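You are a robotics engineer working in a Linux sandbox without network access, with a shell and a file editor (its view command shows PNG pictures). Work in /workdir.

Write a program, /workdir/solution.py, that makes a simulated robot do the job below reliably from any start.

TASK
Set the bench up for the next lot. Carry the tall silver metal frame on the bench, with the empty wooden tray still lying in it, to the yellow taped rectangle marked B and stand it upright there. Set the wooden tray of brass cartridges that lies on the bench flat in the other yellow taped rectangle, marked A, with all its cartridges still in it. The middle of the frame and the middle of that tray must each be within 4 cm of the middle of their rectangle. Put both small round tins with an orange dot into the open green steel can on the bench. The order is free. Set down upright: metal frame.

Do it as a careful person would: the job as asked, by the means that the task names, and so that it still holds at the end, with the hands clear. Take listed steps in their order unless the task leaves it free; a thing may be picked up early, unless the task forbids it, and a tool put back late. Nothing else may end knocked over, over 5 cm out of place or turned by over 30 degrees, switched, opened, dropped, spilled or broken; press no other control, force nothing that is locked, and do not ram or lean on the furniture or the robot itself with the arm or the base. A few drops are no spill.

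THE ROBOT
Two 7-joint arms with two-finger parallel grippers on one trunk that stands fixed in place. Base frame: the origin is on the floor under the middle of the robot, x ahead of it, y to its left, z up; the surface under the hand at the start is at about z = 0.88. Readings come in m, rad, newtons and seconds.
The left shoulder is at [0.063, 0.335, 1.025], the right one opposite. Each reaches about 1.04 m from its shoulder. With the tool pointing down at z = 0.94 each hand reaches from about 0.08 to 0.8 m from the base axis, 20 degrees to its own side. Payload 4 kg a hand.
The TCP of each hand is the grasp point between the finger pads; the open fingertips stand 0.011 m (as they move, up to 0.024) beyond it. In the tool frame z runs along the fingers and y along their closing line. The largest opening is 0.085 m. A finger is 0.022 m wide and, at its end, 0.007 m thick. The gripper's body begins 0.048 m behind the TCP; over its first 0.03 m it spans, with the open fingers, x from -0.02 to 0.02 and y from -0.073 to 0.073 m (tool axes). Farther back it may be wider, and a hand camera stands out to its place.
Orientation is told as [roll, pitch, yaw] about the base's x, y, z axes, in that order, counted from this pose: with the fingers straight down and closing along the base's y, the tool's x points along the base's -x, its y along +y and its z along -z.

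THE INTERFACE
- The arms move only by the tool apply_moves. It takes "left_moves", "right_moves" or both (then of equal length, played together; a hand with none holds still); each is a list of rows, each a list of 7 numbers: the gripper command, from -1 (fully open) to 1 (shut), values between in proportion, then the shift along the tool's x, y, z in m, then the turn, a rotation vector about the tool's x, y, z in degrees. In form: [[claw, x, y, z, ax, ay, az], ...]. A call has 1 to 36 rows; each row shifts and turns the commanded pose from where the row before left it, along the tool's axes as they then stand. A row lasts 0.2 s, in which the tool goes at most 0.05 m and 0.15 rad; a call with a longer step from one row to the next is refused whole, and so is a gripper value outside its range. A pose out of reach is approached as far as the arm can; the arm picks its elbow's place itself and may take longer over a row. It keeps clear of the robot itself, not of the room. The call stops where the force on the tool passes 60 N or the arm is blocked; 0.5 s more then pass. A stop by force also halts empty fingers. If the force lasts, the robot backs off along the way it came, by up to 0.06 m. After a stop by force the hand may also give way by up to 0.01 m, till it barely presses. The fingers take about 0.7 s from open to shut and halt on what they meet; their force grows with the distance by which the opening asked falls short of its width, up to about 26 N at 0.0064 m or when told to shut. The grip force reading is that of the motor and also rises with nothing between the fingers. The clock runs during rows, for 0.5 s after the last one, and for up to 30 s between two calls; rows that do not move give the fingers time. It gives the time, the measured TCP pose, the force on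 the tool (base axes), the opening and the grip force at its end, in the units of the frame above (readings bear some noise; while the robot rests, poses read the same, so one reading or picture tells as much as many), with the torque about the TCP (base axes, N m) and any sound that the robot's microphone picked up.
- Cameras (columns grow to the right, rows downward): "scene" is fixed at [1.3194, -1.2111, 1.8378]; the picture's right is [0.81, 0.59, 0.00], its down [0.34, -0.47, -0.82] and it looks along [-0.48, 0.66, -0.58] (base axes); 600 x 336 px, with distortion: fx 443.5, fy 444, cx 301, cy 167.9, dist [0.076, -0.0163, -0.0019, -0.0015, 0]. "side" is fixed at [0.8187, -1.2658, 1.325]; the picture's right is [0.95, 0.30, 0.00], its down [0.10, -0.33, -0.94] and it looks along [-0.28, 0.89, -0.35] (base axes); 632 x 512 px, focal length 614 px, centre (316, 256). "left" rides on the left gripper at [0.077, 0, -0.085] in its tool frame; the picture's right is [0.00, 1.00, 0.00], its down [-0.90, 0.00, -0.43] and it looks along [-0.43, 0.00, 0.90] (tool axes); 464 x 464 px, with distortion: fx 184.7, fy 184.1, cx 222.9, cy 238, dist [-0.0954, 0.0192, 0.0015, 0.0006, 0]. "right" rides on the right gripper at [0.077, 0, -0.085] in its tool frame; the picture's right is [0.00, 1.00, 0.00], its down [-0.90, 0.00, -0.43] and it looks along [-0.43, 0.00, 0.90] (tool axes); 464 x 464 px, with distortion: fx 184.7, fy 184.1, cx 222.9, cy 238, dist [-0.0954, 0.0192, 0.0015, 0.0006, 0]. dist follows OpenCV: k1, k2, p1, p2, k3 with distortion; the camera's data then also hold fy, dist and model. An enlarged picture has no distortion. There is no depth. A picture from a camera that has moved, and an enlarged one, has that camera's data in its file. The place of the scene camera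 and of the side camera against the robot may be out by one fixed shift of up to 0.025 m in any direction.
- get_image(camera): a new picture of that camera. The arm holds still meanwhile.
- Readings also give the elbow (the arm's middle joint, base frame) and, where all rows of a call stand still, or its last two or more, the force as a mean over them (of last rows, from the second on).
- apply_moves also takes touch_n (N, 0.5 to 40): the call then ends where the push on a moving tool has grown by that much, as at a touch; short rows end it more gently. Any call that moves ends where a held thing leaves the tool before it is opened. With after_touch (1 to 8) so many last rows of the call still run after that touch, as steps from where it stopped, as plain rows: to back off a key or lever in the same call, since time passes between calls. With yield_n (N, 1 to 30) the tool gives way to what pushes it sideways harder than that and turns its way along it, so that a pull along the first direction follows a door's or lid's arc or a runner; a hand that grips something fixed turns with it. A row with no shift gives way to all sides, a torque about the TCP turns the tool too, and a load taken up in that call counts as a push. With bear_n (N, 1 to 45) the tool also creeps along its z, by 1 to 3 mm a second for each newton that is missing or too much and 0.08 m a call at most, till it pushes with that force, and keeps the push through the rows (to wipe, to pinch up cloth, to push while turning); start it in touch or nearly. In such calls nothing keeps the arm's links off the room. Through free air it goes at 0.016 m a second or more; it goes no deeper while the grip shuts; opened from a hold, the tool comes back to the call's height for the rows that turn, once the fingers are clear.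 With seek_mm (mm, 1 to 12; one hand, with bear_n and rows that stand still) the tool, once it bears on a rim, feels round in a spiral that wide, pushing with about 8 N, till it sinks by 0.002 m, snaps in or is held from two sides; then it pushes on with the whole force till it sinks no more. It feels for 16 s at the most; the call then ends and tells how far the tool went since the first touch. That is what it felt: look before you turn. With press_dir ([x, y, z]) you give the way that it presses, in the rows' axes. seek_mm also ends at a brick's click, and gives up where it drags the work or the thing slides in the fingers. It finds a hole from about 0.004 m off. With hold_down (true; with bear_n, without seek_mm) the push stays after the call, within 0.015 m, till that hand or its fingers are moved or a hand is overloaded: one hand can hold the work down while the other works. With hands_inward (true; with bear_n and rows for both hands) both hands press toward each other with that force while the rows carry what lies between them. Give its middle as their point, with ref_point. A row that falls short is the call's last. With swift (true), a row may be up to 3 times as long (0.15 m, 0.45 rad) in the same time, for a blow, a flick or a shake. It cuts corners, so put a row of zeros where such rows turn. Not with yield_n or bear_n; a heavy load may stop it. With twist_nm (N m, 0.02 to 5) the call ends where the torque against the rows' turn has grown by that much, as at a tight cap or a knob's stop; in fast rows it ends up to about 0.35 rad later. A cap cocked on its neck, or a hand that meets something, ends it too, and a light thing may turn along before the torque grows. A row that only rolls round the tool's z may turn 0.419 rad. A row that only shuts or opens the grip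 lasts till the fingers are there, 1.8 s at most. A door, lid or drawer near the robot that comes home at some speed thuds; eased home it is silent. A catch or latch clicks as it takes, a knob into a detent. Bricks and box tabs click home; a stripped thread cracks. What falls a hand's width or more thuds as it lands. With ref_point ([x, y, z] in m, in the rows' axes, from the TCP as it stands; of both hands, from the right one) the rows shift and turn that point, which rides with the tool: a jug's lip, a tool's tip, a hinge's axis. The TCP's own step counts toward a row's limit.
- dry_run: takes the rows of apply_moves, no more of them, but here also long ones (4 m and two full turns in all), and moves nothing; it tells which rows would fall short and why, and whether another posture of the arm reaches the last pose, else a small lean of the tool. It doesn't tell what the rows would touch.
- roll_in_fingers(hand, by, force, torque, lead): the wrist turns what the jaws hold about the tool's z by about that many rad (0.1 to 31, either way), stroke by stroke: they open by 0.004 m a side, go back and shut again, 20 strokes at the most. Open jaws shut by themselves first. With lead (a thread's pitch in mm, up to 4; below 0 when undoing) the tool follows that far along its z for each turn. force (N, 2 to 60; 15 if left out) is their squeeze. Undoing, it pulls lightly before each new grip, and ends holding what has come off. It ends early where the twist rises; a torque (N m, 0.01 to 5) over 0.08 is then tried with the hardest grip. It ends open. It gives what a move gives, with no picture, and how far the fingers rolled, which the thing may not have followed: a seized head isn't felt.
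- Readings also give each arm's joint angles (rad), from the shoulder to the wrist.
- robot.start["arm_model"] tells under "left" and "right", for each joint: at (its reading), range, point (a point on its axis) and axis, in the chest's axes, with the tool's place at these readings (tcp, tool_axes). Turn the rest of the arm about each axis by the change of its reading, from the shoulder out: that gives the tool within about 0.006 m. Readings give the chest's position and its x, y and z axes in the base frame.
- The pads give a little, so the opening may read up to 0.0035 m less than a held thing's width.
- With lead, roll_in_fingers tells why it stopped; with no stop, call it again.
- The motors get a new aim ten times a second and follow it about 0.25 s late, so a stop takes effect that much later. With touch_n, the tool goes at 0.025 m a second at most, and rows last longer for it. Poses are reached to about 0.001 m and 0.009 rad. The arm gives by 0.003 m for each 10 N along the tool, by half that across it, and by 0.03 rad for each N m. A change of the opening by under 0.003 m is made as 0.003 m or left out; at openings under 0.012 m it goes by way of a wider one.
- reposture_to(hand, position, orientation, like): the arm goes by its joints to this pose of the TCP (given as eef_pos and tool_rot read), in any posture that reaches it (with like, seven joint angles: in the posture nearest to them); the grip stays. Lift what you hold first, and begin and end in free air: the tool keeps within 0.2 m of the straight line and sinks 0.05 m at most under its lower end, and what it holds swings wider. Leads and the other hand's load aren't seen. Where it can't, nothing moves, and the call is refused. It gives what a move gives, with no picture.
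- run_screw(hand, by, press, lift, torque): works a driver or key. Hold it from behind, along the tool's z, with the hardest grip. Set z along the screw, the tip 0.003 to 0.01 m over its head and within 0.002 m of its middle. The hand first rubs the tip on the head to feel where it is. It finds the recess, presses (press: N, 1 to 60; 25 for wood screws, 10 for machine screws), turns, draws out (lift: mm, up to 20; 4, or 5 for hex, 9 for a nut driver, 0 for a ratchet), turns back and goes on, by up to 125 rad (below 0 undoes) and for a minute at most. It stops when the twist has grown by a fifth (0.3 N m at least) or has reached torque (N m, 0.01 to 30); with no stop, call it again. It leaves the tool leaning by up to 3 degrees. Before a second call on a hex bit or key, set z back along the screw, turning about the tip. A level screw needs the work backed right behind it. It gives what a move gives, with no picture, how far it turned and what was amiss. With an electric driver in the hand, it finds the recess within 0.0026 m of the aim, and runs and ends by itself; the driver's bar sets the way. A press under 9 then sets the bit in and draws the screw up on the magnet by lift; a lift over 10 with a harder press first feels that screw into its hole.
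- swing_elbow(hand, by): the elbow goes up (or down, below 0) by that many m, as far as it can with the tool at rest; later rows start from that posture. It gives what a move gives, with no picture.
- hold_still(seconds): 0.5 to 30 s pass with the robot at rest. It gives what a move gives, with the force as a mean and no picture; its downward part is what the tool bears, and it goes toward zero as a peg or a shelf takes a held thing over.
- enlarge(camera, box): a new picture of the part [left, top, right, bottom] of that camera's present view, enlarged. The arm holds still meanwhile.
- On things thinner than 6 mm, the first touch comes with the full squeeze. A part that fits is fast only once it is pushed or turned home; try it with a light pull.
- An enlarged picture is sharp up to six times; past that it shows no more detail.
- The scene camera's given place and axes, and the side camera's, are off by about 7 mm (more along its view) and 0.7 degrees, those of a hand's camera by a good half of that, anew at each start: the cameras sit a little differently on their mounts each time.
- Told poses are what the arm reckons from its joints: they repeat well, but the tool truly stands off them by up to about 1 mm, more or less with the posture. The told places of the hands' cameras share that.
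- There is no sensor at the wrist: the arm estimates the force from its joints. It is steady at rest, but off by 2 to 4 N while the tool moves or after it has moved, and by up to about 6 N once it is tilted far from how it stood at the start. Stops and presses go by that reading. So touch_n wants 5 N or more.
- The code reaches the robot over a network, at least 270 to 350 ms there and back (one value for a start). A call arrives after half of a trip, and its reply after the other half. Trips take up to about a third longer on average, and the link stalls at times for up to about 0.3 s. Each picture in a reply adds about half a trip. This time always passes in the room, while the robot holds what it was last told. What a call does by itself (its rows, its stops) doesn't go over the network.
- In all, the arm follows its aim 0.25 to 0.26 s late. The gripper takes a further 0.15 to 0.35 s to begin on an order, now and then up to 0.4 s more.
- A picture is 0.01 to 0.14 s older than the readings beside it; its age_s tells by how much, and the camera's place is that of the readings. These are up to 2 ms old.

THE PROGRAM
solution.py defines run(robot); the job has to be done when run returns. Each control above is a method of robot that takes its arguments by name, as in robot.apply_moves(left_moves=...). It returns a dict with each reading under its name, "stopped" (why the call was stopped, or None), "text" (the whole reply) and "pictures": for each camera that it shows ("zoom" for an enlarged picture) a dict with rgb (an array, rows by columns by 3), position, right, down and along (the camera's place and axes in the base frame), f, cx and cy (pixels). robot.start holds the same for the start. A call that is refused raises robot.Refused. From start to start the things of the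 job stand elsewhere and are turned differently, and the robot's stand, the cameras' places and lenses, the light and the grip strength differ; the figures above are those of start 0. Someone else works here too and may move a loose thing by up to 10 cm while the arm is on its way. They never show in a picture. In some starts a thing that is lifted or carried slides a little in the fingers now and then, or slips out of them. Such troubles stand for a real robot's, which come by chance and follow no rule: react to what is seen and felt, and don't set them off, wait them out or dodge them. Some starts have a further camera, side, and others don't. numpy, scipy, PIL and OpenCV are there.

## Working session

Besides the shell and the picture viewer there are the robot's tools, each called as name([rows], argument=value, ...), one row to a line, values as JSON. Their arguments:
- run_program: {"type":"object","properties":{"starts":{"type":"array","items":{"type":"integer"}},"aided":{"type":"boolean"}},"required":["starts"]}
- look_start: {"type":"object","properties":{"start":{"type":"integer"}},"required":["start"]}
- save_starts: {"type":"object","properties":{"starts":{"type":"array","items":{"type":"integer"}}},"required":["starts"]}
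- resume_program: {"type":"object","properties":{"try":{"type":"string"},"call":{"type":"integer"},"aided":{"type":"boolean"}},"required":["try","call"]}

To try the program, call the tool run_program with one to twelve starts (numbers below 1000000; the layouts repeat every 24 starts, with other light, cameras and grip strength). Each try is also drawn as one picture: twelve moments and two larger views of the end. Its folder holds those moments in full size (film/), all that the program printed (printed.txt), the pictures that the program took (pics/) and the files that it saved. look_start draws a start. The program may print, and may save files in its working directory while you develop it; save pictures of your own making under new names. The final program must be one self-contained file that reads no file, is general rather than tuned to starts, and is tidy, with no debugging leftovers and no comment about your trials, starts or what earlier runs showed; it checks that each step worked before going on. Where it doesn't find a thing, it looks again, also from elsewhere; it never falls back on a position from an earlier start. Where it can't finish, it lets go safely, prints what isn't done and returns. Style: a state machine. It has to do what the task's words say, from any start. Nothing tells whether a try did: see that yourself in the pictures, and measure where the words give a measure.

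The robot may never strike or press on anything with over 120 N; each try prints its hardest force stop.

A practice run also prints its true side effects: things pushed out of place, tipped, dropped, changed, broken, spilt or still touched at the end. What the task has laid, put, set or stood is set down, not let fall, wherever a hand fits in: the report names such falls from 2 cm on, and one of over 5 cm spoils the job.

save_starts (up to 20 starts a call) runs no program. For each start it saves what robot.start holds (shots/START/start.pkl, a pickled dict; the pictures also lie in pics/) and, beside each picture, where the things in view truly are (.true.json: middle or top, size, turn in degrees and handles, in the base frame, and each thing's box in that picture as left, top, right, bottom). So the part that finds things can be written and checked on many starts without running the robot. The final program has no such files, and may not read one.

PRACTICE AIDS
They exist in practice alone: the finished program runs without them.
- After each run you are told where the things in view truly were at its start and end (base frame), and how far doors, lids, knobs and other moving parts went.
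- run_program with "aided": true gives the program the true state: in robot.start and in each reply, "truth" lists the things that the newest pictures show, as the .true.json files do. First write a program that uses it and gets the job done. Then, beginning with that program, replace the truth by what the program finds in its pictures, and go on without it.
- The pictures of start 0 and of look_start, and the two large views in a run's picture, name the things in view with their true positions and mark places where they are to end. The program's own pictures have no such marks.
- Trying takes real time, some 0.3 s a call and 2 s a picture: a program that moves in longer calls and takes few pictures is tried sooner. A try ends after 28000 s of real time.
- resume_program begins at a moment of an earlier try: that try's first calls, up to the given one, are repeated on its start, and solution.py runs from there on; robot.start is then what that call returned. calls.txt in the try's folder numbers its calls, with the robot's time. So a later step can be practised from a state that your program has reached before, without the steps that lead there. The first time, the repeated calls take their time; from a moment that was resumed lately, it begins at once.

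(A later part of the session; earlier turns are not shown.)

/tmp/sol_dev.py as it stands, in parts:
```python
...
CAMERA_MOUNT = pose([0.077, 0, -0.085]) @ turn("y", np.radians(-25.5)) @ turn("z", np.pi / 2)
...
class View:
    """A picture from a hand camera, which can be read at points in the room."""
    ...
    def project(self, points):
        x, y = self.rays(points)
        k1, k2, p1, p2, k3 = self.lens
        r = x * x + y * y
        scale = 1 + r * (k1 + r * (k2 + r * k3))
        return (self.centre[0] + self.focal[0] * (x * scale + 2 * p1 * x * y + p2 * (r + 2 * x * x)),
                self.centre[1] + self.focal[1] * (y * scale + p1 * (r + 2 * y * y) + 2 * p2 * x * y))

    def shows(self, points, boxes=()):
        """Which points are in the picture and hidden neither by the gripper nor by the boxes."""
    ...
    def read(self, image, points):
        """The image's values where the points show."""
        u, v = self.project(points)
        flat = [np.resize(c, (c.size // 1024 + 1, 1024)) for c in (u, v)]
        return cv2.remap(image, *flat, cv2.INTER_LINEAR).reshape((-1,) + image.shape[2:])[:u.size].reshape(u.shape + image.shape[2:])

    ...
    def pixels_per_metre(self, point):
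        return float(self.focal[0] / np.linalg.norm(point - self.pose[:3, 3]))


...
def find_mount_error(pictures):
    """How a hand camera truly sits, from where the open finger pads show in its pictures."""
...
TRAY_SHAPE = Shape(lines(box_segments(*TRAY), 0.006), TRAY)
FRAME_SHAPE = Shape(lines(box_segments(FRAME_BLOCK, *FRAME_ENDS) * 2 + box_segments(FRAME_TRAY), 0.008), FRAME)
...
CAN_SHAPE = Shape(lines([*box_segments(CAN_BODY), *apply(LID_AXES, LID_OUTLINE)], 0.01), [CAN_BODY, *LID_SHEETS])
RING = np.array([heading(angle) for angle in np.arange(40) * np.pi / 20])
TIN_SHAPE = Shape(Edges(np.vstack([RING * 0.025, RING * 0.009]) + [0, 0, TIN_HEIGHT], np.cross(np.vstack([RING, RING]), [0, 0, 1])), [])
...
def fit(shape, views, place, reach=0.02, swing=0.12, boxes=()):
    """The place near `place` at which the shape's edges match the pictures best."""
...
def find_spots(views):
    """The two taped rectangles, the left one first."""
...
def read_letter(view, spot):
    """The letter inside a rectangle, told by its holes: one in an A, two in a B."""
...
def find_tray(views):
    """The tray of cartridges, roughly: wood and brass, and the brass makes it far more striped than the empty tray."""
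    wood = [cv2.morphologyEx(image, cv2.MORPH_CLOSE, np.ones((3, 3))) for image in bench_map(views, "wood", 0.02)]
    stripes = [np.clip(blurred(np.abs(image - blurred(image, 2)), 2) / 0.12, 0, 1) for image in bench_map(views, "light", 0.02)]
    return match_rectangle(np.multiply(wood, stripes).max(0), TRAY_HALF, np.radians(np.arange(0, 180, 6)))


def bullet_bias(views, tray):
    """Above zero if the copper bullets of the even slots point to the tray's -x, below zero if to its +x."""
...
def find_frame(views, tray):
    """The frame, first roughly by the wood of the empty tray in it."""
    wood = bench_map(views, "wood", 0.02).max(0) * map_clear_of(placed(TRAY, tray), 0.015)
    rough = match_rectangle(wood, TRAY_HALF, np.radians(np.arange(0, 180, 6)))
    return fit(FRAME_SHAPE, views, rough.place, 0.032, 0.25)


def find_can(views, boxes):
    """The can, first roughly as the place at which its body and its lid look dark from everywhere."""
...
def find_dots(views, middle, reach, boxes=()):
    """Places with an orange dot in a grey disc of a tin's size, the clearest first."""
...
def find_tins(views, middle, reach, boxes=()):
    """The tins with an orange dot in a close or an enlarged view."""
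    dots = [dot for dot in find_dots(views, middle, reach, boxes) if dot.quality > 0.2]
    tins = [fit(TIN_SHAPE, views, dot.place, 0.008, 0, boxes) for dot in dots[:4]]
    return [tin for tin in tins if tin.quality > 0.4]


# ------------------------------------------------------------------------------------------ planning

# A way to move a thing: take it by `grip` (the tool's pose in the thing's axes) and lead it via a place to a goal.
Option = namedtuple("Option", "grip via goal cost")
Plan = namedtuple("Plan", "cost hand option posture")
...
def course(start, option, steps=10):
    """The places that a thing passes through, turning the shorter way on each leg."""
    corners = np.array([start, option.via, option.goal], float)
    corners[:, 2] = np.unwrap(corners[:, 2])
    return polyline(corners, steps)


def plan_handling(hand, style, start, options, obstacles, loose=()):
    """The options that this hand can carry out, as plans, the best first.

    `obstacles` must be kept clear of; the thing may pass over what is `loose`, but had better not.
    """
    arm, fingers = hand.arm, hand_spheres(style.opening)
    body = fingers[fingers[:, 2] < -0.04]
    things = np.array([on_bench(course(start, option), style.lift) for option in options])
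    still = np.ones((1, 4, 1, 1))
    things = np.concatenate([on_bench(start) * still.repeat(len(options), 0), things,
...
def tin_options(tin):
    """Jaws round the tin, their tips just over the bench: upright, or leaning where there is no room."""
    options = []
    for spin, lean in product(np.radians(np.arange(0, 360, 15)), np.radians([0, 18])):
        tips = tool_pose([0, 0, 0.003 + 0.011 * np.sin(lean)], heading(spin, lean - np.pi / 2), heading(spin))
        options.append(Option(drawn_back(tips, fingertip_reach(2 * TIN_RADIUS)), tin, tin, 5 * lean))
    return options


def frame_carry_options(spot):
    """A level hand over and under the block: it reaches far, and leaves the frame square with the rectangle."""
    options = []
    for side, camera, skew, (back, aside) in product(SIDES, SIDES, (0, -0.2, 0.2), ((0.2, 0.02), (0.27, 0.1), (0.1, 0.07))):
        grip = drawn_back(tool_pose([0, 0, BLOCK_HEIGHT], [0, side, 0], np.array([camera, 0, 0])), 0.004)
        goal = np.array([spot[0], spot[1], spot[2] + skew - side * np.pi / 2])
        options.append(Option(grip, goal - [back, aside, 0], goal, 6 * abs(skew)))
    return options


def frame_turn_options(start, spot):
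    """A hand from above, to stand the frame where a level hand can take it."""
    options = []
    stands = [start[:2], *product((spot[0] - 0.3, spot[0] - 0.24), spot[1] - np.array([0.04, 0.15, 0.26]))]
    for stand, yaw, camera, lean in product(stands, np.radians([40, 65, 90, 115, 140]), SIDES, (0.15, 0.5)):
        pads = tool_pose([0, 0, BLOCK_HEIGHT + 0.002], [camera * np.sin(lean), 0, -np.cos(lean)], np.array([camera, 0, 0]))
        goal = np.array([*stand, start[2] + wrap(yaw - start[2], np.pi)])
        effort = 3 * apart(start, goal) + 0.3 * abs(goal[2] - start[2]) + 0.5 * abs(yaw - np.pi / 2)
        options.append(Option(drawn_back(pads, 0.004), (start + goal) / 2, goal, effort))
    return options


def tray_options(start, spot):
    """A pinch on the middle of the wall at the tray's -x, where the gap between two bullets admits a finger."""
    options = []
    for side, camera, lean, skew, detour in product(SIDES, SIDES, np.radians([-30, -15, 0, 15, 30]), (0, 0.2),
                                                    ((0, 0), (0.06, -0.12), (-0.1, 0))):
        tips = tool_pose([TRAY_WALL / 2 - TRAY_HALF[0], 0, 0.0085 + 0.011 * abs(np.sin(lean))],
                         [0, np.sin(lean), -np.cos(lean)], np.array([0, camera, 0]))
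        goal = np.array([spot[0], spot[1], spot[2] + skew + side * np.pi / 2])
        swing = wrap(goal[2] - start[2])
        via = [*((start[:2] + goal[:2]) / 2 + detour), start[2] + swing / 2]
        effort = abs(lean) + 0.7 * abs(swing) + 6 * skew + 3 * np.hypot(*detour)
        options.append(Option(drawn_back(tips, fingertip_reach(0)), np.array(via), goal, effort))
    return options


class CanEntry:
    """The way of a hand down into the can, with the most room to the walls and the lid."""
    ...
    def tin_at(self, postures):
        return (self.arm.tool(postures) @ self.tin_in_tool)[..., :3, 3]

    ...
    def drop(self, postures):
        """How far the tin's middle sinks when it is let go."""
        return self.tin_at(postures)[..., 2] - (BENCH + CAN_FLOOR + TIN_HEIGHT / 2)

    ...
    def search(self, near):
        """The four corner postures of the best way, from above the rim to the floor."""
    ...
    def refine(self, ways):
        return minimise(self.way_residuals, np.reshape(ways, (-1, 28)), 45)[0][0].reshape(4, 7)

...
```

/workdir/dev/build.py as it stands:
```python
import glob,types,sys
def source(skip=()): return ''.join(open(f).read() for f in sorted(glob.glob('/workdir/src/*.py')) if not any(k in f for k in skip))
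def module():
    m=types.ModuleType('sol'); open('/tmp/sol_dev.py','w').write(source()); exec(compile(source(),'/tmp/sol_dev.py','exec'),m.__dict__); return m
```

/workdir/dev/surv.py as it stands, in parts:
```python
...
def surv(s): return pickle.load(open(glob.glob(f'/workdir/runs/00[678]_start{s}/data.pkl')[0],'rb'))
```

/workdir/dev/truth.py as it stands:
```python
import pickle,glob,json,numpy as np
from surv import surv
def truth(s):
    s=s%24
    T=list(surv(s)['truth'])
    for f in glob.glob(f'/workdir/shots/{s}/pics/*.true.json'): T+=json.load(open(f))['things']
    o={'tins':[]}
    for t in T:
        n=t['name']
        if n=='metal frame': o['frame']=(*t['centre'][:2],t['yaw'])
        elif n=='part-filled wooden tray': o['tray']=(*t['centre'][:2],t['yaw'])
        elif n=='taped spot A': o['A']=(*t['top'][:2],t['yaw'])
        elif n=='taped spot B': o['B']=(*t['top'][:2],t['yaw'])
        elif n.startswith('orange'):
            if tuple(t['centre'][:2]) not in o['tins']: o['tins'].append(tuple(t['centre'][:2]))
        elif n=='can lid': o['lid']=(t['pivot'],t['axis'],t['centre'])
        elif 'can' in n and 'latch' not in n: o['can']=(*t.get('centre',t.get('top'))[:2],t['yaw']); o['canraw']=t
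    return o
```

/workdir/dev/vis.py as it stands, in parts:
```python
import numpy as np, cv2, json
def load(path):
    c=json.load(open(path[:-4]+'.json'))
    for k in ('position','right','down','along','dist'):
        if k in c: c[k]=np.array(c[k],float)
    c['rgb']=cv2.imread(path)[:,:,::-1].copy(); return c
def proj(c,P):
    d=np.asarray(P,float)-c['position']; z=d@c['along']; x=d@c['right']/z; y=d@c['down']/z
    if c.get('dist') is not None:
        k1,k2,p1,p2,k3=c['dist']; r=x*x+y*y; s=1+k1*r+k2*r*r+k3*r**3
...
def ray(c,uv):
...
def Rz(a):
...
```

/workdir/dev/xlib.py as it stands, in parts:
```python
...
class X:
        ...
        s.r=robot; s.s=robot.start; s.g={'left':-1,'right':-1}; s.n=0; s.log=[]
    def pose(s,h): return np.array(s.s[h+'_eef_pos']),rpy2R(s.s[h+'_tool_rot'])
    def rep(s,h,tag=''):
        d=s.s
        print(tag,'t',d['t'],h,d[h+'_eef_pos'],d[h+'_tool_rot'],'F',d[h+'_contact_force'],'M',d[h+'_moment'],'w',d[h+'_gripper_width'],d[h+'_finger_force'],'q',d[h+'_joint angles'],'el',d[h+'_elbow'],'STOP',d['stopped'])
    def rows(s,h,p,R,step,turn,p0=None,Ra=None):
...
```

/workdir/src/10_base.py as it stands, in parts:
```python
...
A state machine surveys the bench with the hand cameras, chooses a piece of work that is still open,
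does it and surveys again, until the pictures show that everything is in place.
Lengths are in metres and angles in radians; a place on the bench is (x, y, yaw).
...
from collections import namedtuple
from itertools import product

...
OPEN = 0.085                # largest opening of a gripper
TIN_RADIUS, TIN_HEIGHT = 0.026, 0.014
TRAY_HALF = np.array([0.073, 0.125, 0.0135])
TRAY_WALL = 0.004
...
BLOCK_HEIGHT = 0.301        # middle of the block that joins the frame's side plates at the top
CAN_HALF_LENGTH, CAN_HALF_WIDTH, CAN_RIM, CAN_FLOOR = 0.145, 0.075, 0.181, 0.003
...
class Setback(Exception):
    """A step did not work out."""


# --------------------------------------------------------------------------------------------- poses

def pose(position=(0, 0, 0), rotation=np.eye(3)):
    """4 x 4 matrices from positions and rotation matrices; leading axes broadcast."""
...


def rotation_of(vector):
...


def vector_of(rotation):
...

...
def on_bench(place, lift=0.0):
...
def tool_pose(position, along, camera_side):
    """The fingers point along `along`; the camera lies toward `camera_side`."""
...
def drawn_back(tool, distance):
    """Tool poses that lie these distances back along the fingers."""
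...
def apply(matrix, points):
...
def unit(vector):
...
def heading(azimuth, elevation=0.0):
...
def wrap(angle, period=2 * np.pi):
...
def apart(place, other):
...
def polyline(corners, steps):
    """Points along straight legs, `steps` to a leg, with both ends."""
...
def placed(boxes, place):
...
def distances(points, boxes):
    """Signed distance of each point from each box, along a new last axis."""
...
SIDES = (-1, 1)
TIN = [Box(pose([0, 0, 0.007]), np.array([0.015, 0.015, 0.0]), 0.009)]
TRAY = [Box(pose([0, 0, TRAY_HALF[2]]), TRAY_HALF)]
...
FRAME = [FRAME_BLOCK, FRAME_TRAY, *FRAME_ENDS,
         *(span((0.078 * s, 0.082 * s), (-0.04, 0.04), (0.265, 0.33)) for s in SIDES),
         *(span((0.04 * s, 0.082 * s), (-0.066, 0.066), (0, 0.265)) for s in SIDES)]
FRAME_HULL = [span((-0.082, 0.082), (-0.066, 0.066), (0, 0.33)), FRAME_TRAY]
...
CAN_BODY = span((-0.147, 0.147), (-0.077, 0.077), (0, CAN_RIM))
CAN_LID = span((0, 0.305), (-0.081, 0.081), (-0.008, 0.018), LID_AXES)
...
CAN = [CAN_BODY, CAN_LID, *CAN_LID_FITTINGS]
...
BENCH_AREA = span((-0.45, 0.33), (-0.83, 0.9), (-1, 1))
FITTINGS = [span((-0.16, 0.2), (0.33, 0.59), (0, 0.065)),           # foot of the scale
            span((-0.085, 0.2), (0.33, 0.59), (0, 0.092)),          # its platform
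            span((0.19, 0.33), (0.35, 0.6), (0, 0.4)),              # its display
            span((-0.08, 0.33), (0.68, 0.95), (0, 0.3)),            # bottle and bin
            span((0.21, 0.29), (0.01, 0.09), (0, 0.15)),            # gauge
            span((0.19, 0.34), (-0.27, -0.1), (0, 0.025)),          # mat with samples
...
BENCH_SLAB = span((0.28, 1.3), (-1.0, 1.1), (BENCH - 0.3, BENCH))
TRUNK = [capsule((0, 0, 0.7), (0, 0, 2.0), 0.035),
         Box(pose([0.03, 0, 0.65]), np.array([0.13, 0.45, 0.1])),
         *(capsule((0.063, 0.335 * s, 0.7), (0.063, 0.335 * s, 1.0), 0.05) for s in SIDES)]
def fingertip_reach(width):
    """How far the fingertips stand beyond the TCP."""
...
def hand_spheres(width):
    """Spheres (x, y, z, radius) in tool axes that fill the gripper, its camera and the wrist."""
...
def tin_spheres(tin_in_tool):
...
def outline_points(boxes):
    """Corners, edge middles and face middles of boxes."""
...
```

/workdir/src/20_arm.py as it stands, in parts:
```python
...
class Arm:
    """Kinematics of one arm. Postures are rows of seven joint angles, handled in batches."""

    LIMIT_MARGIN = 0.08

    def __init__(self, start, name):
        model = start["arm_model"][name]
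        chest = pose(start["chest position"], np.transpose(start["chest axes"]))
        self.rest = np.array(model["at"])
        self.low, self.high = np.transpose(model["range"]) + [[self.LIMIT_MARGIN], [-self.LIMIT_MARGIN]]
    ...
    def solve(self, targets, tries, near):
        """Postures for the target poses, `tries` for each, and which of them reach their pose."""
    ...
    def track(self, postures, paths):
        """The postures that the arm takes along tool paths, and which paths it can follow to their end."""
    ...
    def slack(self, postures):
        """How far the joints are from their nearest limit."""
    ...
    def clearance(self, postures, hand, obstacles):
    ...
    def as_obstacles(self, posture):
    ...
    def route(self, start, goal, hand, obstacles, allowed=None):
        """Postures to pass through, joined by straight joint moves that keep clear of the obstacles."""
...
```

```bash
cd /workdir; python3 - <<'E'
def sub(f,a,b):
    s=open(f).read(); assert s.count(a)==1,(f,a,s.count(a)); open(f,'w').write(s.replace(a,b))
f='src/20_arm.py'
s=open(f).read()
s=s[:s.index('# ------------------------------------------------------------------------------------------ planning')].rstrip()+'\n' if 'planning' in s else s
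open(f,'w').write(s)
E
cat > src/50_handling.py <<'E'


# ------------------------------------------------------------------------------------------ planning

# A way to move a thing: take it by `grip` (the tool's pose in the thing's axes) and lead it via a place to a goal.
Option = namedtuple("Option", "grip via goal cost")
Plan = namedtuple("Plan", "cost hand style start option posture")

# How a thing is handled: the jaws come `opening` wide from `standoff` away, and then read `width` on it.
Style = namedtuple("Style", "thing shape model opening standoff width lift")
TIN_PICK = Style("tin", TIN_SHAPE, TIN, 0.072, 0.11, 0.051, 0.0)
FRAME_TURN = Style("frame", FRAME_SHAPE, FRAME, OPEN, 0.1, 0.064, 0.016)
FRAME_CARRY = Style("frame", FRAME_SHAPE, FRAME, OPEN, 0.11, 0.056, 0.017)
TRAY_SLIDE = Style("tray", TRAY_SHAPE, TRAY, 0.026, 0.1, 0.004, 0.0)


def course(start, option, steps=10):
    """The places that a thing passes through, turning the shorter way on each leg."""
    corners = np.array([start, option.via, option.goal], float)
    corners[:, 2] = np.unwrap(corners[:, 2])
    return polyline(corners, steps)


def plan_handling(hand, style, start, options, obstacles):
    """The options that this hand can carry out, as plans, the best first."""
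    arm, fingers = hand.arm, hand_spheres(style.opening)
    body = fingers[fingers[:, 2] < -0.04]
    things = np.array([[*on_bench([start] * 4), *on_bench(course(start, option), style.lift), *on_bench([option.goal] * 4)]
                       for option in options])
    backoff = np.concatenate([np.linspace(1, 0, 4), np.zeros(things.shape[1] - 8), np.linspace(0, 1, 4)])
    paths = drawn_back(things @ np.array([option.grip for option in options])[:, None], style.standoff * backoff)
    costs = np.array([option.cost for option in options], float)

    if style is not TIN_PICK:
        room = distances(apply(things[:, 4:-4], outline_points(style.model)), obstacles).min((2, 3))
        fits = (room >= np.minimum(room[:, :1] - 0.002, 0.012)).all(1)
        costs += np.where(fits, 0.02 / np.maximum(room[:, 2:].min(1), 0.008), np.inf)

    tries, chosen = 16, np.flatnonzero(np.isfinite(costs))
    if not len(chosen):
        return []
    postures, reached = arm.solve(paths[chosen, 0], tries, hand.posture)
    postures, chosen = postures[reached], np.repeat(chosen, tries)[reached]
    if not len(chosen):
        return []
    ways, follows = arm.track(postures, paths[chosen])
    ways, chosen = ways[follows], chosen[follows]
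    costs = costs[chosen] + 0.15 / (arm.slack(ways).min(1) + 0.1) + 0.08 * np.abs(ways[:, 0] - hand.posture).sum(1)

    plans = []
    for k in np.argsort(costs):
        if len(plans) >= 60:
            break
        room = arm.clearance(ways[k], fingers, obstacles).min()
        middles, radii = arm.spheres(ways[k], body)
        own_room = (distances(apply(np.linalg.inv(things[chosen[k]]), middles), style.model).min(2) - radii).min()
        if min(room, own_room, arm.clearance(ways[k], body, [BENCH_SLAB]).min()) > 0.004:
            plans.append(Plan(costs[k] + 0.03 / min(room, 0.05), hand, style, start, options[chosen[k]], ways[k, 0]))
    return sorted(plans, key=lambda plan: plan.cost)


def tin_options(tin):
    """Jaws round the tin, their tips just over the bench: upright, or leaning where there is no room."""
    options = []
    for spin, lean in product(np.radians(np.arange(0, 360, 15)), np.radians([0, 18])):
        tips = tool_pose([0, 0, 0.003 + 0.011 * np.sin(lean)], heading(spin, lean - np.pi / 2), heading(spin))
        options.append(Option(drawn_back(tips, fingertip_reach(2 * TIN_RADIUS)), tin, tin, 5 * lean))
    return options


def frame_carry_options(start, spot):
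    """A level hand over and under the block: it reaches far, and leaves the frame square with the rectangle."""
    options = []
    for side, camera, skew, aside in product(SIDES, SIDES, (0, -0.2, 0.2), (0, 0.012)):
        grip = drawn_back(tool_pose([0, 0, BLOCK_HEIGHT], [0, side, 0], np.array([camera, 0, 0])), 0.004)
        goal = spot + [0, -aside, skew - side * np.pi / 2]
        vias = [goal - [0.2, 0.02, 0], goal - [0.27, 0.1, 0], goal - [0.1, 0.07, 0]] if apart(start, goal) > 0.15 else [start]
        options += [Option(grip, via, goal, 6 * abs(skew) + 40 * aside) for via in vias]
    return options


def frame_turn_options(start, spot):
    """A hand from above, to stand the frame where a level hand can take it."""
    options = []
    stands = [start[:2], *product((spot[0] - 0.3, spot[0] - 0.24), spot[1] - np.array([0.04, 0.15, 0.26]))]
    for stand, yaw, camera, lean in product(stands, np.radians([40, 65, 90, 115, 140]), SIDES, (0.15, 0.5)):
        pads = tool_pose([0, 0, BLOCK_HEIGHT + 0.002], [camera * np.sin(lean), 0, -np.cos(lean)], np.array([camera, 0, 0]))
        goal = np.array([*stand, start[2] + wrap(yaw - start[2], np.pi)])
        effort = 3 * apart(start, goal) + 0.3 * abs(goal[2] - start[2]) + 0.5 * abs(yaw - np.pi / 2)
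        options.append(Option(drawn_back(pads, 0.004), (start + goal) / 2, goal, effort))
    return options


def tray_options(start, spot):
    """A pinch on the middle of the wall at the tray's -x, where the gap between two bullets admits a finger."""
    options = []
    for side, camera, lean, skew, detour in product(SIDES, SIDES, np.radians([-30, -15, 0, 15, 30]), (0, 0.2),
                                                    ((0, 0), (0.06, -0.12), (-0.1, 0))):
        tips = tool_pose([TRAY_WALL / 2 - TRAY_HALF[0], 0, 0.0085 + 0.011 * abs(np.sin(lean))],
                         [0, np.sin(lean), -np.cos(lean)], np.array([0, camera, 0]))
        goal = spot + [0, 0, skew + side * np.pi / 2]
        swing = wrap(goal[2] - start[2])
        via = [*((start[:2] + goal[:2]) / 2 + detour), start[2] + swing / 2]
        effort = 2 * abs(lean) + 0.7 * abs(swing) + 6 * skew + 3 * np.hypot(*detour)
        options.append(Option(drawn_back(tips, fingertip_reach(0)), np.array(via), goal, effort))
    return options
E
cat > src/60_hand.py <<'E'


# ----------------------------------------------------------------------------------------- the robot

class Hand:
    """One arm with its gripper and its camera. A move that is stopped or refused raises a Setback."""

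    FINGERS_DOWN = np.diag([-1.0, 1.0, -1.0])

    def __init__(self, robot, readings, name):
        self.robot, self.readings, self.name = robot, readings, name
        self.side = 1 if name == "left" else -1
        self.arm = Arm(robot.start, name)
        self.aim, self.claw = self.tool, -1.0               # what the robot was last told
        self.mount_error, self.white = np.eye(4), None
        self.view = None                                    # the last picture from the present pose

    def reading(self, name):
        return np.array(self.readings[self.name + "_" + name])

    @property
    def tool(self):
        return pose(self.reading("eef_pos"), Rotation.from_euler("xyz", self.reading("tool_rot")).as_matrix() @ self.FINGERS_DOWN)

    @property
    def posture(self):
        return self.reading("joint angles")

    @property
    def width(self):
        return float(self.reading("gripper_width"))

    def holds(self, style):
        return self.claw == 1 and abs(self.width - style.width) < (0.003 if style is TRAY_SLIDE else 0.006)

    def command(self, control, **arguments):
        self.view = None
        try:
            reply = control(**arguments)
        except self.robot.Refused as refusal:
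            raise Setback(f"the robot refused a move ({refusal})") from None
        self.readings.update(reply)
        trouble = reply["stopped"] or next((key for key in reply if "out of reach" in key), None)
        if trouble:
            self.aim = self.tool
            raise (Touch if "touch" in trouble else Setback)(trouble)

    def follow(self, targets, step=0.025, **guard):
        """Lead the tool through poses, by at most `step` in each row."""
        rows = []
        for target in np.reshape(targets, (-1, 4, 4)):
            axes = self.aim[:3, :3]
            shift, swing = target[:3, 3] - self.aim[:3, 3], vector_of(axes.T @ target[:3, :3])
            count = int(max(np.linalg.norm(shift), np.linalg.norm(swing) / 4) / step) + 1
            rows += [[self.claw, *(shift @ axes @ rotation_of(swing * k / count) / count), *np.degrees(swing / count)]
                     for k in range(count)]
            self.aim = target
        for first in range(0, len(rows), 36):
            self.command(self.robot.apply_moves, **{self.name + "_moves": np.array(rows[first:first + 36]).tolist()}, **guard)

    def sag(self):
        """What turns the pose that the tool has into the pose that it was told."""
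        return np.linalg.inv(self.tool) @ self.aim

    def settle_at(self, target):
        """Bring the tool itself to a pose, however much the arm gives under its load."""
        for _ in range(4):
            self.follow(target @ self.sag(), 0.006)
            error = np.linalg.inv(target) @ self.tool
            if np.linalg.norm(error[:3, 3]) < 0.002 and np.linalg.norm(vector_of(error[:3, :3])) < 0.012:
                return

    def open_to(self, width):
        claw = float(np.clip(1 - 2 * width / OPEN, -1, 1))
        if claw != self.claw:
            self.claw = claw
            self.command(self.robot.apply_moves, **{self.name + "_moves": [[claw, 0, 0, 0, 0, 0, 0]]})

    def shut(self):
        self.open_to(0)

    def travel(self, posture, obstacles, load=np.empty((0, 4)), allowed=None):
        """Go to a posture by a free way."""
        spheres = np.vstack([hand_spheres(self.width), load])
        way = self.arm.route(self.posture, posture, spheres, [*obstacles, BENCH_SLAB], allowed)
        if way is None:
            raise Setback("there is no free way for the arm")
        for start, end in zip(way[:-1], way[1:]):
            for stop in np.linspace(start, end, 1 + int(np.ceil((np.abs(end - start).max() - 0.01) / 0.8)))[1:]:
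                self.reposture(stop)

    def reposture(self, posture):
        self.aim = self.arm.tool(posture)
        angles = Rotation.from_matrix(self.aim[:3, :3] @ self.FINGERS_DOWN).as_euler("xyz")
        try:
            self.command(self.robot.reposture_to, hand=self.name, position=self.aim[:3, 3].tolist(),
                         orientation=angles.tolist(), like=posture.tolist())
        except Setback:
            self.aim = self.tool
            raise

    def picture(self):
        return self.robot.get_image(camera=self.name)["pictures"][self.name]

    def look(self):
        if self.view is None:
            self.view = View(self.picture(), self.mount_error, self.width, self.white, self.claw == 1)
            self.white = self.view.white
        return self.view

    def enlarge(self, point, radius):
        """An enlarged view of what lies within `radius` of a point."""
        view = self.look()
        size = np.array(view.rgb.shape[1::-1])
        half = np.clip(1.15 * radius * view.pixels_per_metre(point), size.min() / 14, size.min() / 2)
        middle = np.clip(view.project(np.asarray(point)), half, size - half)
        box = np.round([*(middle - half), *(middle + half)]).astype(int).tolist()
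        picture = self.robot.enlarge(camera=self.name, box=box)["pictures"]["zoom"]
        return View(picture, self.mount_error, self.width, self.white, self.claw == 1)

    def viewpoint(self, target, sights, obstacles):
        """The handiest posture that shows the target along one of the sights (azimuth, elevation, distance)."""
        tools = [tool_pose(target - distance * heading(*angles), heading(*angles), heading(angles[0], angles[1] + 1))
                 @ pose(-CAMERA_MOUNT[:3, 3]) for *angles, distance in sights]
        postures, reached = self.arm.solve(np.array(tools), 10, self.posture)
        room = self.arm.clearance(postures, hand_spheres(OPEN), [*obstacles, BENCH_SLAB])
        costs = np.abs(postures - self.posture).sum(1) + 0.5 * (np.arange(len(postures)) // 10)
        usable = reached & (room > 0.04)
        return postures[usable][np.argmin(costs[usable])] if usable.any() else None
E
cat > src/70_scene.py <<'E'


# ----------------------------------------------------------------------------------------- the bench

class Scene:
    """What the pictures have shown of the bench. What has not been found is None."""

    TINS = 2
    TOLERANCE = 0.022           # of a thing's middle from that of its rectangle

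    def __init__(self):
        self.rectangles, self.spots = None, None            # as found, the left one first; by their letters
        self.tray = self.frame = self.can = None
        self.tins, self.tins_in_can = [], []
        self.can_views = []                                 # close views of the can where it stands now

    def obstacles(self, without=None):
        """Boxes round everything that is known to stand on the bench, but for the thing at the place `without`."""
        things = [(FITTINGS, self.rectangles and self.rectangles[0] * [1, 1, 0]), (TRAY, self.tray), (FRAME, self.frame),
                  (CAN, self.can), *((TIN, tin) for tin in self.tins)]
        return TRUNK + [box for model, place in things if place is not None and place is not without for box in placed(model, place)]

    def screens(self):
        """Boxes round what hides other things from a camera."""
        things = [(FRAME_HULL, self.frame), ([CAN_BODY, CAN_LID], self.can), (TRAY, self.tray)]
        return [box for model, place in things if place is not None for box in placed(model, place)]

    def missing(self):
        found = {"rectangles": self.spots, "tray": self.tray, "frame": self.frame, "can": self.can}
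        names = [name for name, place in found.items() if place is None]
        return names + ["tins"] * (len(self.tins) + len(self.tins_in_can) < self.TINS)

    def in_place(self, thing, letter):
        return thing is not None and bool(self.spots) and apart(thing, self.spots[letter]) < self.TOLERANCE

    def not_done(self):
        checks = {"the frame is not seen standing in B": self.in_place(self.frame, "B"),
                  "the tray of cartridges is not seen lying in A": self.in_place(self.tray, "A"),
                  f"{len(self.tins_in_can)} of the two tins are in the can": len(self.tins_in_can) >= self.TINS}
        return [text for text, holds in checks.items() if not holds]

    def begin_survey(self):
        self.tray = self.frame = self.can = None
        self.tins = []

    def update(self, views, hands):
        """Search the views for what is still missing; the hands' cameras enlarge the details."""
        self.views, self.hands = views, hands
        if self.frame is None or self.tray is None:
            self.locate_frame_and_tray()
        if self.can is None:
            self.locate_can()
        if self.spots is None:
            self.locate_spots()
        if "tins" in self.missing():
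            self.locate_tins()

    def close_ups(self, place, radius, height=0.03):
        """Enlarged views of a place, from those cameras that show most of it, the nearer one first."""
        middle = on_bench(place, height)[:3, 3]
        hiding = [box for box in self.screens() if distances(middle - [0, 0, 0.01], [box]) > 0]
        for hand in sorted(self.hands, key=lambda hand: apart(hand.tool[:, 3], place)):
            if hand.look().shows(middle + 0.5 * radius * RING, hiding).mean() > 0.4:
                yield hand.enlarge(middle, radius)

    def locate_frame_and_tray(self):
        self.tray = None
        tray = find_tray(self.views)
        frame = find_frame(self.views, tray.place)
        self.frame = frame.place if frame.quality > 0.24 else None
        hiding = self.screens()
        for view in self.close_ups(tray.place, 0.16):
            place, quality = fit(TRAY_SHAPE, [view], tray.place, 0.024, 0.14, hiding)
            bias = bullet_bias([view], place)
            if quality > 0.3 and abs(bias) > 0.02:
                self.tray = place + [0, 0, np.pi * (bias < 0)]
                return

    def locate_can(self):
        can = find_can(self.views, self.screens())
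        self.can = can.place if can.quality > 0.35 else None

    def locate_spots(self):
        self.rectangles = find_spots(self.views)
        for spot, other in permutations(self.rectangles or [], 2):
            for view in self.close_ups(spot, 0.19, 0):
                letter = read_letter(view, spot)
                if letter:
                    self.spots = {letter: spot, "A" if letter == "B" else "B": other}
                    return

    def locate_tins(self):
        hiding = self.screens()
        dots = find_dots(self.views, (0.68, 0.05), (0.4, 0.8), hiding)
        if self.rectangles:
            area = placed([BENCH_AREA], self.rectangles[0] * [1, 1, 0])
            dots = [dot for dot in dots if distances(on_bench(dot.place)[:3, 3], area) < 0]
        dots.sort(key=lambda dot: -fit(TIN_SHAPE, self.views, dot.place, 0.008, 0, hiding).quality - dot.quality)
        for dot in dots[:5]:
            if "tins" in self.missing() and all(apart(dot.place, tin) > 0.04 for tin in self.tins):
                for view in self.close_ups(dot.place, 0.07, TIN_HEIGHT):
                    found = find_tins([view], dot.place, (0.02, 0.02), hiding)
                    if found:
                        self.tins.append(found[0].place)
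                        break
E
cat > src/80_job.py <<'E'


# --------------------------------------------------------------------------------- the state machine

class Job:
    """Each state is a method that returns the next state; a Setback in any of them leads to `recover`."""

    # Postures high over the bench; the first joint counts outward. The first one gives the usual survey.
    OVERLOOKS = [(-0.05, -0.26, -0.26, 0.91, 0.07, 1.84, -0.18)]
    MOST_SETBACKS = 14
    TOUCH = 10                  # N

    def __init__(self, robot):
        readings = dict(robot.start)
        self.robot, self.scene = robot, Scene()
        self.hands = [Hand(robot, readings, name) for name in ("left", "right")]
        self.plan = None        # the piece of work under way
        self.way_out = []       # tool poses that lead the working hand back into free air
        self.setbacks = 0

    def run(self):
        state = self.calibrate
        while state:
            try:
                state = state()
            except Setback as setback:
                self.setbacks += 1
                print(f"Setback in {state.__name__}: {setback}")
                state = self.recover if self.setbacks <= self.MOST_SETBACKS else self.give_up

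    # States that look and decide

    def calibrate(self):
        """The open fingers show how each camera sits on its hand."""
        for hand in self.hands:
            hand.reposture(np.array(self.OVERLOOKS[0]))
            hand.mount_error, _ = find_mount_error([self.robot.start["pictures"][hand.name], hand.picture()])
        return self.survey

    def survey(self):
        for hand in self.hands:
            hand.open_to(OPEN)
            self.travel(hand, np.array(self.OVERLOOKS[0]))
        self.scene.begin_survey()
        self.scene.update([hand.look() for hand in self.hands], self.hands)
        return self.choose

    def choose(self):
        """The tins go first, while there is the most room round the can."""
        if self.scene.not_done():
            for planner in (self.plan_tin, self.plan_frame, self.plan_tray):
                plans = planner()
                if plans:
                    self.plan = plans[0]
                    return self.measure_can if self.plan.style is TIN_PICK else self.approach
        return self.finish

    def measure_can(self):
        """The hand only just fits into the can, so look at it from close by and from two sides."""
        hand, scene = self.plan.hand, self.scene
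        self.park_other_hand()
        if scene.can_views:
            known = fit(CAN_SHAPE, scene.can_views, scene.can, 0.016, 0.07, placed(FRAME_HULL, scene.frame))
            if known.quality > 0.4:
                scene.can = known.place
                return self.approach
        rim = on_bench(scene.can, CAN_RIM)[:3, 3]
        scene.can_views = []
        for azimuths in ((0.9, 1.2, 0.6), (-0.1, -0.4, -0.7, 0.2)):
            posture = hand.viewpoint(rim, list(product(azimuths, (-0.7, -0.45), (0.38, 0.46))), self.obstacles(hand))
            if posture is not None:
                self.travel(hand, posture)
                scene.can_views.append(hand.look())
        scene.can, quality = fit(CAN_SHAPE, scene.can_views, scene.can, 0.02, 0.09, placed(FRAME_HULL, scene.frame))
        if quality < 0.35:
            scene.can_views = []
            raise Setback("the can is not where the survey showed it")
        return self.approach

    # States that move things

    def approach(self):
        self.park_other_hand()
        self.plan.hand.open_to(self.plan.style.opening)
        self.travel(self.plan.hand, self.plan.posture)
        return self.grasp

    def grasp(self):
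        """Close in, with a new look at the thing from afar and from halfway."""
        hand, style, self.place = self.plan.hand, self.plan.style, self.plan.start
        for standoff in (0.55 * style.standoff, 0):
            self.place = self.relocate(hand.look())
            grip = on_bench(self.place) @ self.plan.option.grip
            self.way_out = [drawn_back(grip, style.standoff)]
            level = -(np.linalg.inv(grip) @ hand.aim)[2, 3]
            hand.follow(drawn_back(grip, np.array([level, standoff])), touch_n=self.TOUCH)
        hand.shut()
        if not hand.holds(style):
            raise Setback(f"the jaws closed to {hand.width:.3f} m, not on the {style.thing}")
        return {"tin": self.bring_tin, "frame": self.carry_frame, "tray": self.slide_tray}[style.thing]

    def bring_tin(self):
        hand, scene = self.plan.hand, self.scene
        self.tin_in_tool = np.linalg.inv(hand.tool) @ on_bench(self.place, TIN_HEIGHT / 2)
        self.tin_in_tool[1, 3] = 0
        scene.tins = [tin for tin in scene.tins if tin is not self.plan.start]
        self.leave()
        self.check_hold()
        self.entry_way = self.can_entry().search(hand.posture)
        self.travel(hand, self.entry_way[0], tin_spheres(self.tin_in_tool), lambda points: points[:, 0] > min(0.4, self.place[0] - 0.02))
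        self.check_hold()
        return self.lower_tin

    def lower_tin(self):
        hand, scene = self.plan.hand, self.scene
        seen = fit(CAN_SHAPE, [hand.look()], scene.can, 0.02, 0.09, placed(FRAME_HULL, scene.frame))
        entry = self.can_entry()
        self.entry_way = entry.refine(self.entry_way)
        path = hand.arm.tool(polyline(self.entry_way, 4))
        self.way_out = list(path[::-1])
        hand.follow(path, touch_n=self.TOUCH)
        self.check_hold()
        hand.open_to(entry.RELEASE_WIDTH)
        scene.tins_in_can.append(np.array([*entry.tin_at(self.entry_way[-1])[:2], 0]))
        self.leave()
        hand.look()
        return self.survey

    def carry_frame(self):
        hand, style, option = self.plan.hand, self.plan.style, self.plan.option
        grip = np.linalg.inv(on_bench(self.place)) @ hand.tool
        path = on_bench(course(self.place, option, 12), style.lift) @ grip
        hand.settle_at(path[0])
        for stretch in np.array_split(path[1:], 6):
            self.check_hold()
            hand.follow(stretch @ hand.sag(), 0.015)
        self.check_hold()
        self.set_down_frame(on_bench(option.goal) @ grip)
        self.scene.frame = option.goal
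        return self.release

    def slide_tray(self):
        """The tray is too heavy to be lifted by a wall, so it stays flat on the bench all the way."""
        hand, option = self.plan.hand, self.plan.option
        grip = np.linalg.inv(on_bench(self.place)) @ hand.aim
        hand.follow(on_bench(course(self.place, option)) @ grip, 0.01)
        self.check_hold()
        self.scene.tray = option.goal
        return self.release

    def release(self):
        hand = self.plan.hand
        hand.open_to(self.plan.style.opening)
        self.way_out = [drawn_back(hand.aim, self.plan.style.standoff)]
        self.leave()
        return self.survey

    # States that end things

    def recover(self):
        return self.give_up

    def give_up(self):
        return self.finish

    def finish(self):
        for text in self.scene.not_done():
            print("Not done:", text)
        if not self.scene.not_done():
            print("The bench is set up.")

    # Planning

    def plans(self, hands, style, start, options):
        found = [plan for hand in hands for plan in
                 plan_handling(hand, style, start, options, self.scene.obstacles(self.moving) + self.parked_arm(self.other(hand)))]
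        return sorted(found, key=lambda plan: plan.cost)

    def plan_tin(self):
        scene, plans = self.scene, []
        if scene.can is not None and scene.frame is not None:
            for self.moving in scene.tins:
                plans += self.plans([self.hands[int(scene.can[1] < 0)]], TIN_PICK, self.moving, tin_options(self.moving))
        return sorted(plans, key=lambda plan: plan.cost)

    def plan_frame(self):
        scene = self.scene
        if scene.frame is None or not scene.spots or scene.in_place(scene.frame, "B"):
            return []
        self.moving, spot = scene.frame, scene.spots["B"]
        direct = self.plans(self.hands, FRAME_CARRY, scene.frame, frame_carry_options(scene.frame, spot))
        if direct and direct[0].cost < 5:
            return direct
        turns, tried = self.plans(self.hands, FRAME_TURN, scene.frame, frame_turn_options(scene.frame, spot)), set()
        for plan in turns:
            stand = plan.option.goal
            if tuple(stand) not in tried:
                tried.add(tuple(stand))
                onward = self.plans(self.hands, FRAME_CARRY, stand, frame_carry_options(stand, spot))
                if onward and onward[0].cost < 4.3:
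                    return [plan]
        return direct

    def plan_tray(self):
        scene = self.scene
        if scene.tray is None or not scene.spots or scene.in_place(scene.tray, "A"):
            return []
        self.moving = scene.tray
        return self.plans(self.hands, TRAY_SLIDE, scene.tray, tray_options(scene.tray, scene.spots["A"]))

    def can_entry(self):
        hand, scene = self.plan.hand, self.scene
        around = [box for box in scene.obstacles(scene.can) if distances(on_bench(scene.can, 0.2)[:3, 3], [box]) < 0.5]
        return CanEntry(hand.arm, scene.can, self.tin_in_tool, around, scene.tins_in_can)

    # Steps that several states share

    def other(self, hand):
        return self.hands[hand is self.hands[0]]

    def parked(self, hand):
        return np.add(self.OVERLOOKS[0], [-1.0 * hand.side, 0, 0, 0, 0, 0, 0])

    def parked_arm(self, hand):
        return hand.arm.as_obstacles(self.parked(hand))

    def park_other_hand(self):
        other = self.other(self.plan.hand)
        self.travel(other, self.parked(other))

    def obstacles(self, hand):
        other = self.other(hand)
        return self.scene.obstacles() + other.arm.as_obstacles(other.posture)

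    def travel(self, hand, posture, *load):
        hand.travel(posture, self.obstacles(hand), *load)

    def leave(self):
        self.plan.hand.follow(self.way_out, 0.015)
        self.way_out = []

    def check_hold(self):
        if not self.plan.hand.holds(self.plan.style):
            raise Setback(f"the {self.plan.style.thing} has left the jaws")

    def relocate(self, view):
        style = self.plan.style
        if style is TIN_PICK:
            found = find_tins([view], self.place, (0.02, 0.02))
        else:
            found = [fit(style.shape, [view], self.place, 0.02, 0.1)]
        if not found:
            raise Setback(f"the {style.thing} has been moved")
        return found[0].place

    def set_down_frame(self, standing):
        """Lower the frame on to the bench, then let the bench take its weight over."""
        hand = self.plan.hand
        try:
            hand.follow([standing @ hand.sag(), standing], 0.004, touch_n=35)
        except Touch:
            pass


def run(robot):
    Job(robot).run()
E
python3 - <<'E'
def sub(f,a,b):
    s=open(f).read(); assert s.count(a)==1,(f,a,s.count(a)); open(f,'w').write(s.replace(a,b))
f='/workdir/src/10_base.py'
sub(f,'from itertools import product','from itertools import permutations, product')
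sub(f,'''    """A step did not work out."""
''','''    """A step did not work out."""


class Touch(Setback):
    """A guarded move met something."""
''')
E
python3 - <<'E'
import sys; sys.path.insert(0,'/workdir/dev')
from build import module; from truth import *
m=module(); d=surv(1); Q=np.array([-0.05,-0.26,-0.26,0.91,0.07,1.84,-0.18])
for h in ('left','right'):
    a=m.Arm(d['start'],h); print(a.tool(Q)[:3,3].round(3),a.tool(Q+[-1,0,0,0,0,0,0])[:3,3].round(3),a.low,a.high)
    print(a.tool(np.array(d['start'][h+'_joint angles']))[:3,3].round(4),d['start'][h+'_eef_pos'])
print(d['views'][0][2]['text'], d['views'][0][2]['taken'])
E
grep -a -o "t [0-9.]* \(left\|right\) .*" runs/005_start1/printed.txt | head -3 | cut -c1-400; grep -a -h -o "STOP [^N].*" runs/00[345]*/printed.txt
```

```text
[0.323 0.268 1.433] [0.254 0.518 1.433] [-2.97433 -2.11911 -2.97433  0.11491 -2.97433 -1.96204 -2.97433] [2.97433 2.11911 2.97433 2.45073 2.97433 1.96204 2.97433]
[0.3201 0.198  1.2528] [0.3199, 0.1983, 1.2529]
[ 0.323 -0.268  1.433] [ 0.254 -0.518  1.433] [-2.97433 -2.11911 -2.97433  0.11491 -2.97433 -1.96204 -2.97433] [2.97433 2.11911 2.97433 2.45073 2.97433 1.96204 2.97433]
[ 0.3518 -0.1347  1.2532] [0.3514, -0.135, 1.253]
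taken 
t 3.1 left [0.3501, 0.4204, 1.1499] [-0.002, 0.002, -0.002] F [1.4, -1.2, 1.5] M [0.15, 0.28, -0.02] w 0.0852 0.1 q [1.325, -0.314, 1.23, 1.576, 0.295, 1.67, 3.061] el [0.039, 0.4531, 1.4269] STOP None
t 5.1 right [0.4, -0.3, 1.1998] [0.002, 0.002, -0.002] F [-0.4, 1.4, -0.2] M [-0.26, -0.03, 0.01] w 0.0852 0.1 q [0.182, 0.079, 0.112, 1.285, -0.01, 1.78, 3.068] el [0.094, -0.3289, 1.444] STOP None
t 14.1 right [0.4502, -0.2, 1.2803] [0.004, 0.485, -2.612] F [0.8, 0.9, -0.6] M [-0.1, -0.05, -0.07] w 0.0852 0.0 q [0.244, -0.058, 0.03, 1.272, -0.14, 1.461, 0.295] el [0.038, -0.341, 1.4451] STOP None
STOP stopped in row 22 (left hand): the arm was blocked; the commanded pose is now the measured one
```

```bash
cd /workdir; sed -i 's/\[-1.0 \* hand.side, 0, 0, 0, 0, 0, 0\]/[-1.0, 0, 0, 0, 0, 0, 0]/' src/80_job.py
cat > dev/tail.py <<'E'


# ---- development logging
import pickle, time, traceback
LOG = {"pics": [], "calls": [], "events": []}
NOW = {"state": "", "job": None, "truth": {}}
def _place(t): return np.array([*t.get("centre", t.get("top"))[:2], np.radians(t.get("yaw", 0))])
def _truth(kind):
    T = NOW["truth"]
    if kind == "can":
        t = T.get("can lid")
        if not t: return []
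        piv, c = np.array(t["pivot"][:2]), np.array(t["centre"][:2]); ax = np.array(t["axis"][:2]); d = np.array([ax[1], -ax[0]])
        d = d * np.sign(d @ (c - piv)); return [np.array([*(piv - 0.151 * d), np.arctan2(d[1], d[0])])]
    key = {"frame": "metal frame", "tray": "part-filled", "tin": "orange", "A": "taped spot A", "B": "taped spot B"}[kind]
    return [_place(t) for n, t in T.items() if n.startswith(key)]
def _err(kind, p):
    ts = _truth(kind)
    if p is None: return kind + ":None"
    if not ts: return kind + ":?"
    t = min(ts, key=lambda t: apart(t, p))
    return "%s(%.0f %.0f" % (kind, *(1e3 * (p[:2] - t[:2]))) + (")" if kind in ("tin", "A", "B") else " %.1f)" % np.degrees(wrap(p[2] - t[2], np.pi if kind == "frame" else 2 * np.pi)))
class Proxy:
    def __init__(s, robot): s.r, s.start, s.Refused = robot, robot.start, robot.Refused; s.note(robot.start)
    def note(s, o):
        for t in o.get("truth") or []: NOW["truth"][t["name"]] = t
    def __getattr__(s, name):
        def call(**kw):
            o = getattr(s.r, name)(**kw); s.note(o); job = NOW["job"]
            if o.get("pictures") and job:
                hand = job.hands[kw["camera"] == "right"]; sc = job.scene
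                LOG["pics"].append(dict(state=NOW["state"], n=len(LOG["calls"]) + 1, hand=hand.name, zoom=name == "enlarge", pic=next(iter(o["pictures"].values())), width=hand.width, claw=hand.claw,
                    mount=hand.mount_error, white=hand.white, truth={k: _truth(k) for k in ("frame", "tray", "tin", "can", "A", "B")}, style=job.plan and (job.plan.style.thing, job.plan.style.width),
                    scene=dict(frame=sc.frame, tray=sc.tray, can=sc.can, tins=list(sc.tins), inside=list(sc.tins_in_can), place=getattr(job, "place", None))))
            LOG["calls"].append((NOW["state"], name, kw, {k: v for k, v in o.items() if k not in ("pictures", "truth")}))
            if o.get("stopped"): print("  stop@%d" % len(LOG["calls"]), NOW["state"], o["stopped"][:150])
            if "heard" in o["text"]: print("  @%d" % len(LOG["calls"]), NOW["state"], [l for l in o["text"].splitlines() if "heard" in l][0][-60:])
            return o
        return call
def _wrap(name):
    f = getattr(Job, name)
    def g(self):
        NOW["state"], NOW["job"] = name, self; n0 = len(LOG["calls"]); r = f(self); sc = self.scene
        if name == "survey" and NOW["truth"]: print("@%d survey" % n0, *[_err(k, p) for k, p in [("frame", sc.frame), ("tray", sc.tray), ("can", sc.can)] + [("tin", t) for t in sc.tins]])
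        if name == "choose" and self.plan and r.__name__ != "finish": print(" plan", self.plan.style.thing, self.plan.style.width, self.plan.hand.name, "%.1f" % self.plan.cost, end=";")
        if name == "measure_can" and NOW["truth"]: print(" ", _err("can", sc.can), end=";")
        if name == "lower_tin":
            e = self.can_entry(); print(" entry room", np.round(np.multiply(e.room(self.entry_way), 1e3)), "drop %.3f" % e.drop(self.entry_way[-1]), _err("can", sc.can), end=";")
        return r
    g.__name__ = name; setattr(Job, name, g)
for _n in STATES: _wrap(_n)
_rel = Job.relocate
def _relocate(self, *a):
    p = _rel(self, *a)
    if NOW["truth"]: print(" ", _err(self.plan.style.thing, p), end="")
    return p
Job.relocate = _relocate
def run(robot):
    t0 = time.time(); c0 = time.process_time()
    try: Job(Proxy(robot)).run()
    except Exception: print(traceback.format_exc()[-900:])
    LOG["start"] = robot.start; pickle.dump(LOG, open("log.pkl", "wb"))
    print("calls", len(LOG["calls"]), "real %.0f cpu %.0f" % (time.time() - t0, time.process_time() - c0))
E
cat > dev/mk.py <<'E'
import sys,re; sys.path.insert(0,'/workdir/dev')
from build import source
s=source()
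if 'final' not in sys.argv:
    job=s[s.index('class Job'):]; job=job[job.index('# States that look'):job.index('# Planning')]
    s+='\nSTATES = %r\n'%re.findall(r'def (\w+)\(self\)',job)+open('/workdir/dev/tail.py').read()
compile(s,'solution.py','exec'); open('/workdir/solution.py','w').write(s); print(len(s.splitlines()),'lines')
E
python3 dev/mk.py; grep -n -A12 "def canpose" dev/feas.py; python3 -c "
import sys; sys.path.insert(0,'dev')
from truth import *
print([t['name'] for t in surv(1)['truth']]); print([t for t in surv(1)['truth'] if t['name']=='can lid'])"; python3 -m pyflakes solution.py
```

```text
1441 lines
8:def canpose(s):
9-    t=truth(s)
10-    if 'lid' in t:
11-        piv,ax,_=t['lid']; d=np.array([ax[1],-ax[0]]); d/=np.linalg.norm(d)
12-        return (*(np.array(piv[:2])-0.151*d),np.degrees(np.arctan2(d[1],d[0])))
13-    if s==20: return (0.958,0.271,6.5)
14-    return (t['can'][0],t['can'][1],t['can'][2]-90)
15-def can_boxes(c):
16-    R=Rz(c[2]); o=np.array([c[0],c[1],0]); B=[]
17-    def add(ctr,half,L=np.eye(3)): B.append((o+R@np.array(ctr),R@L,np.array(half)))
18-    for s in (-1,1):
19-        add([0,s*0.076,0.97],[0.147,0.001,0.091]); add([s*0.146,0,0.97],[0.001,0.077,0.091])
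20-    L=np.array([[0.225,0,0.974],[0,1,0],[-0.974,0,0.225]]).T; h=np.array([0.151,0,1.061])
['metal frame', 'taped spot B', 'part-filled wooden tray', 'taped spot A', 'orange-dot desiccant tin', 'lot 2208 steel can', 'orange-dot desiccant tin']
[]
python3.13: No module named pyflakes
```

```bash
cd /workdir; python3 - <<'E'
def sub(f,a,b):
    s=open(f).read(); assert s.count(a)==1,(f,a,s.count(a)); open(f,'w').write(s.replace(a,b))
f='dev/tail.py'
sub(f,'''        if not t: return []
        piv, c''','''        if not t: return [_place(t) - [0, 0, np.pi / 2] for n, t in T.items() if "steel can" in n]
        piv, c''')
sub(f,'''        for t in o.get("truth") or []: NOW["truth"][t["name"]] = t''','''        for t in o.get("truth") or []: NOW["truth"][t["name"] + (str(np.round(t["centre"], 2)) if "tin" in t["name"] else "")] = t''')
sub(f,'''ax = np.array(t["axis"][:2]); d = np.array([ax[1], -ax[0]])
        d = d * np.sign(d @ (c - piv)); return''','''ax = np.array(t["axis"][:2]); d = unit([ax[1], -ax[0]])
        return''')
E
python3 dev/mk.py
```

```text
1441 lines
```

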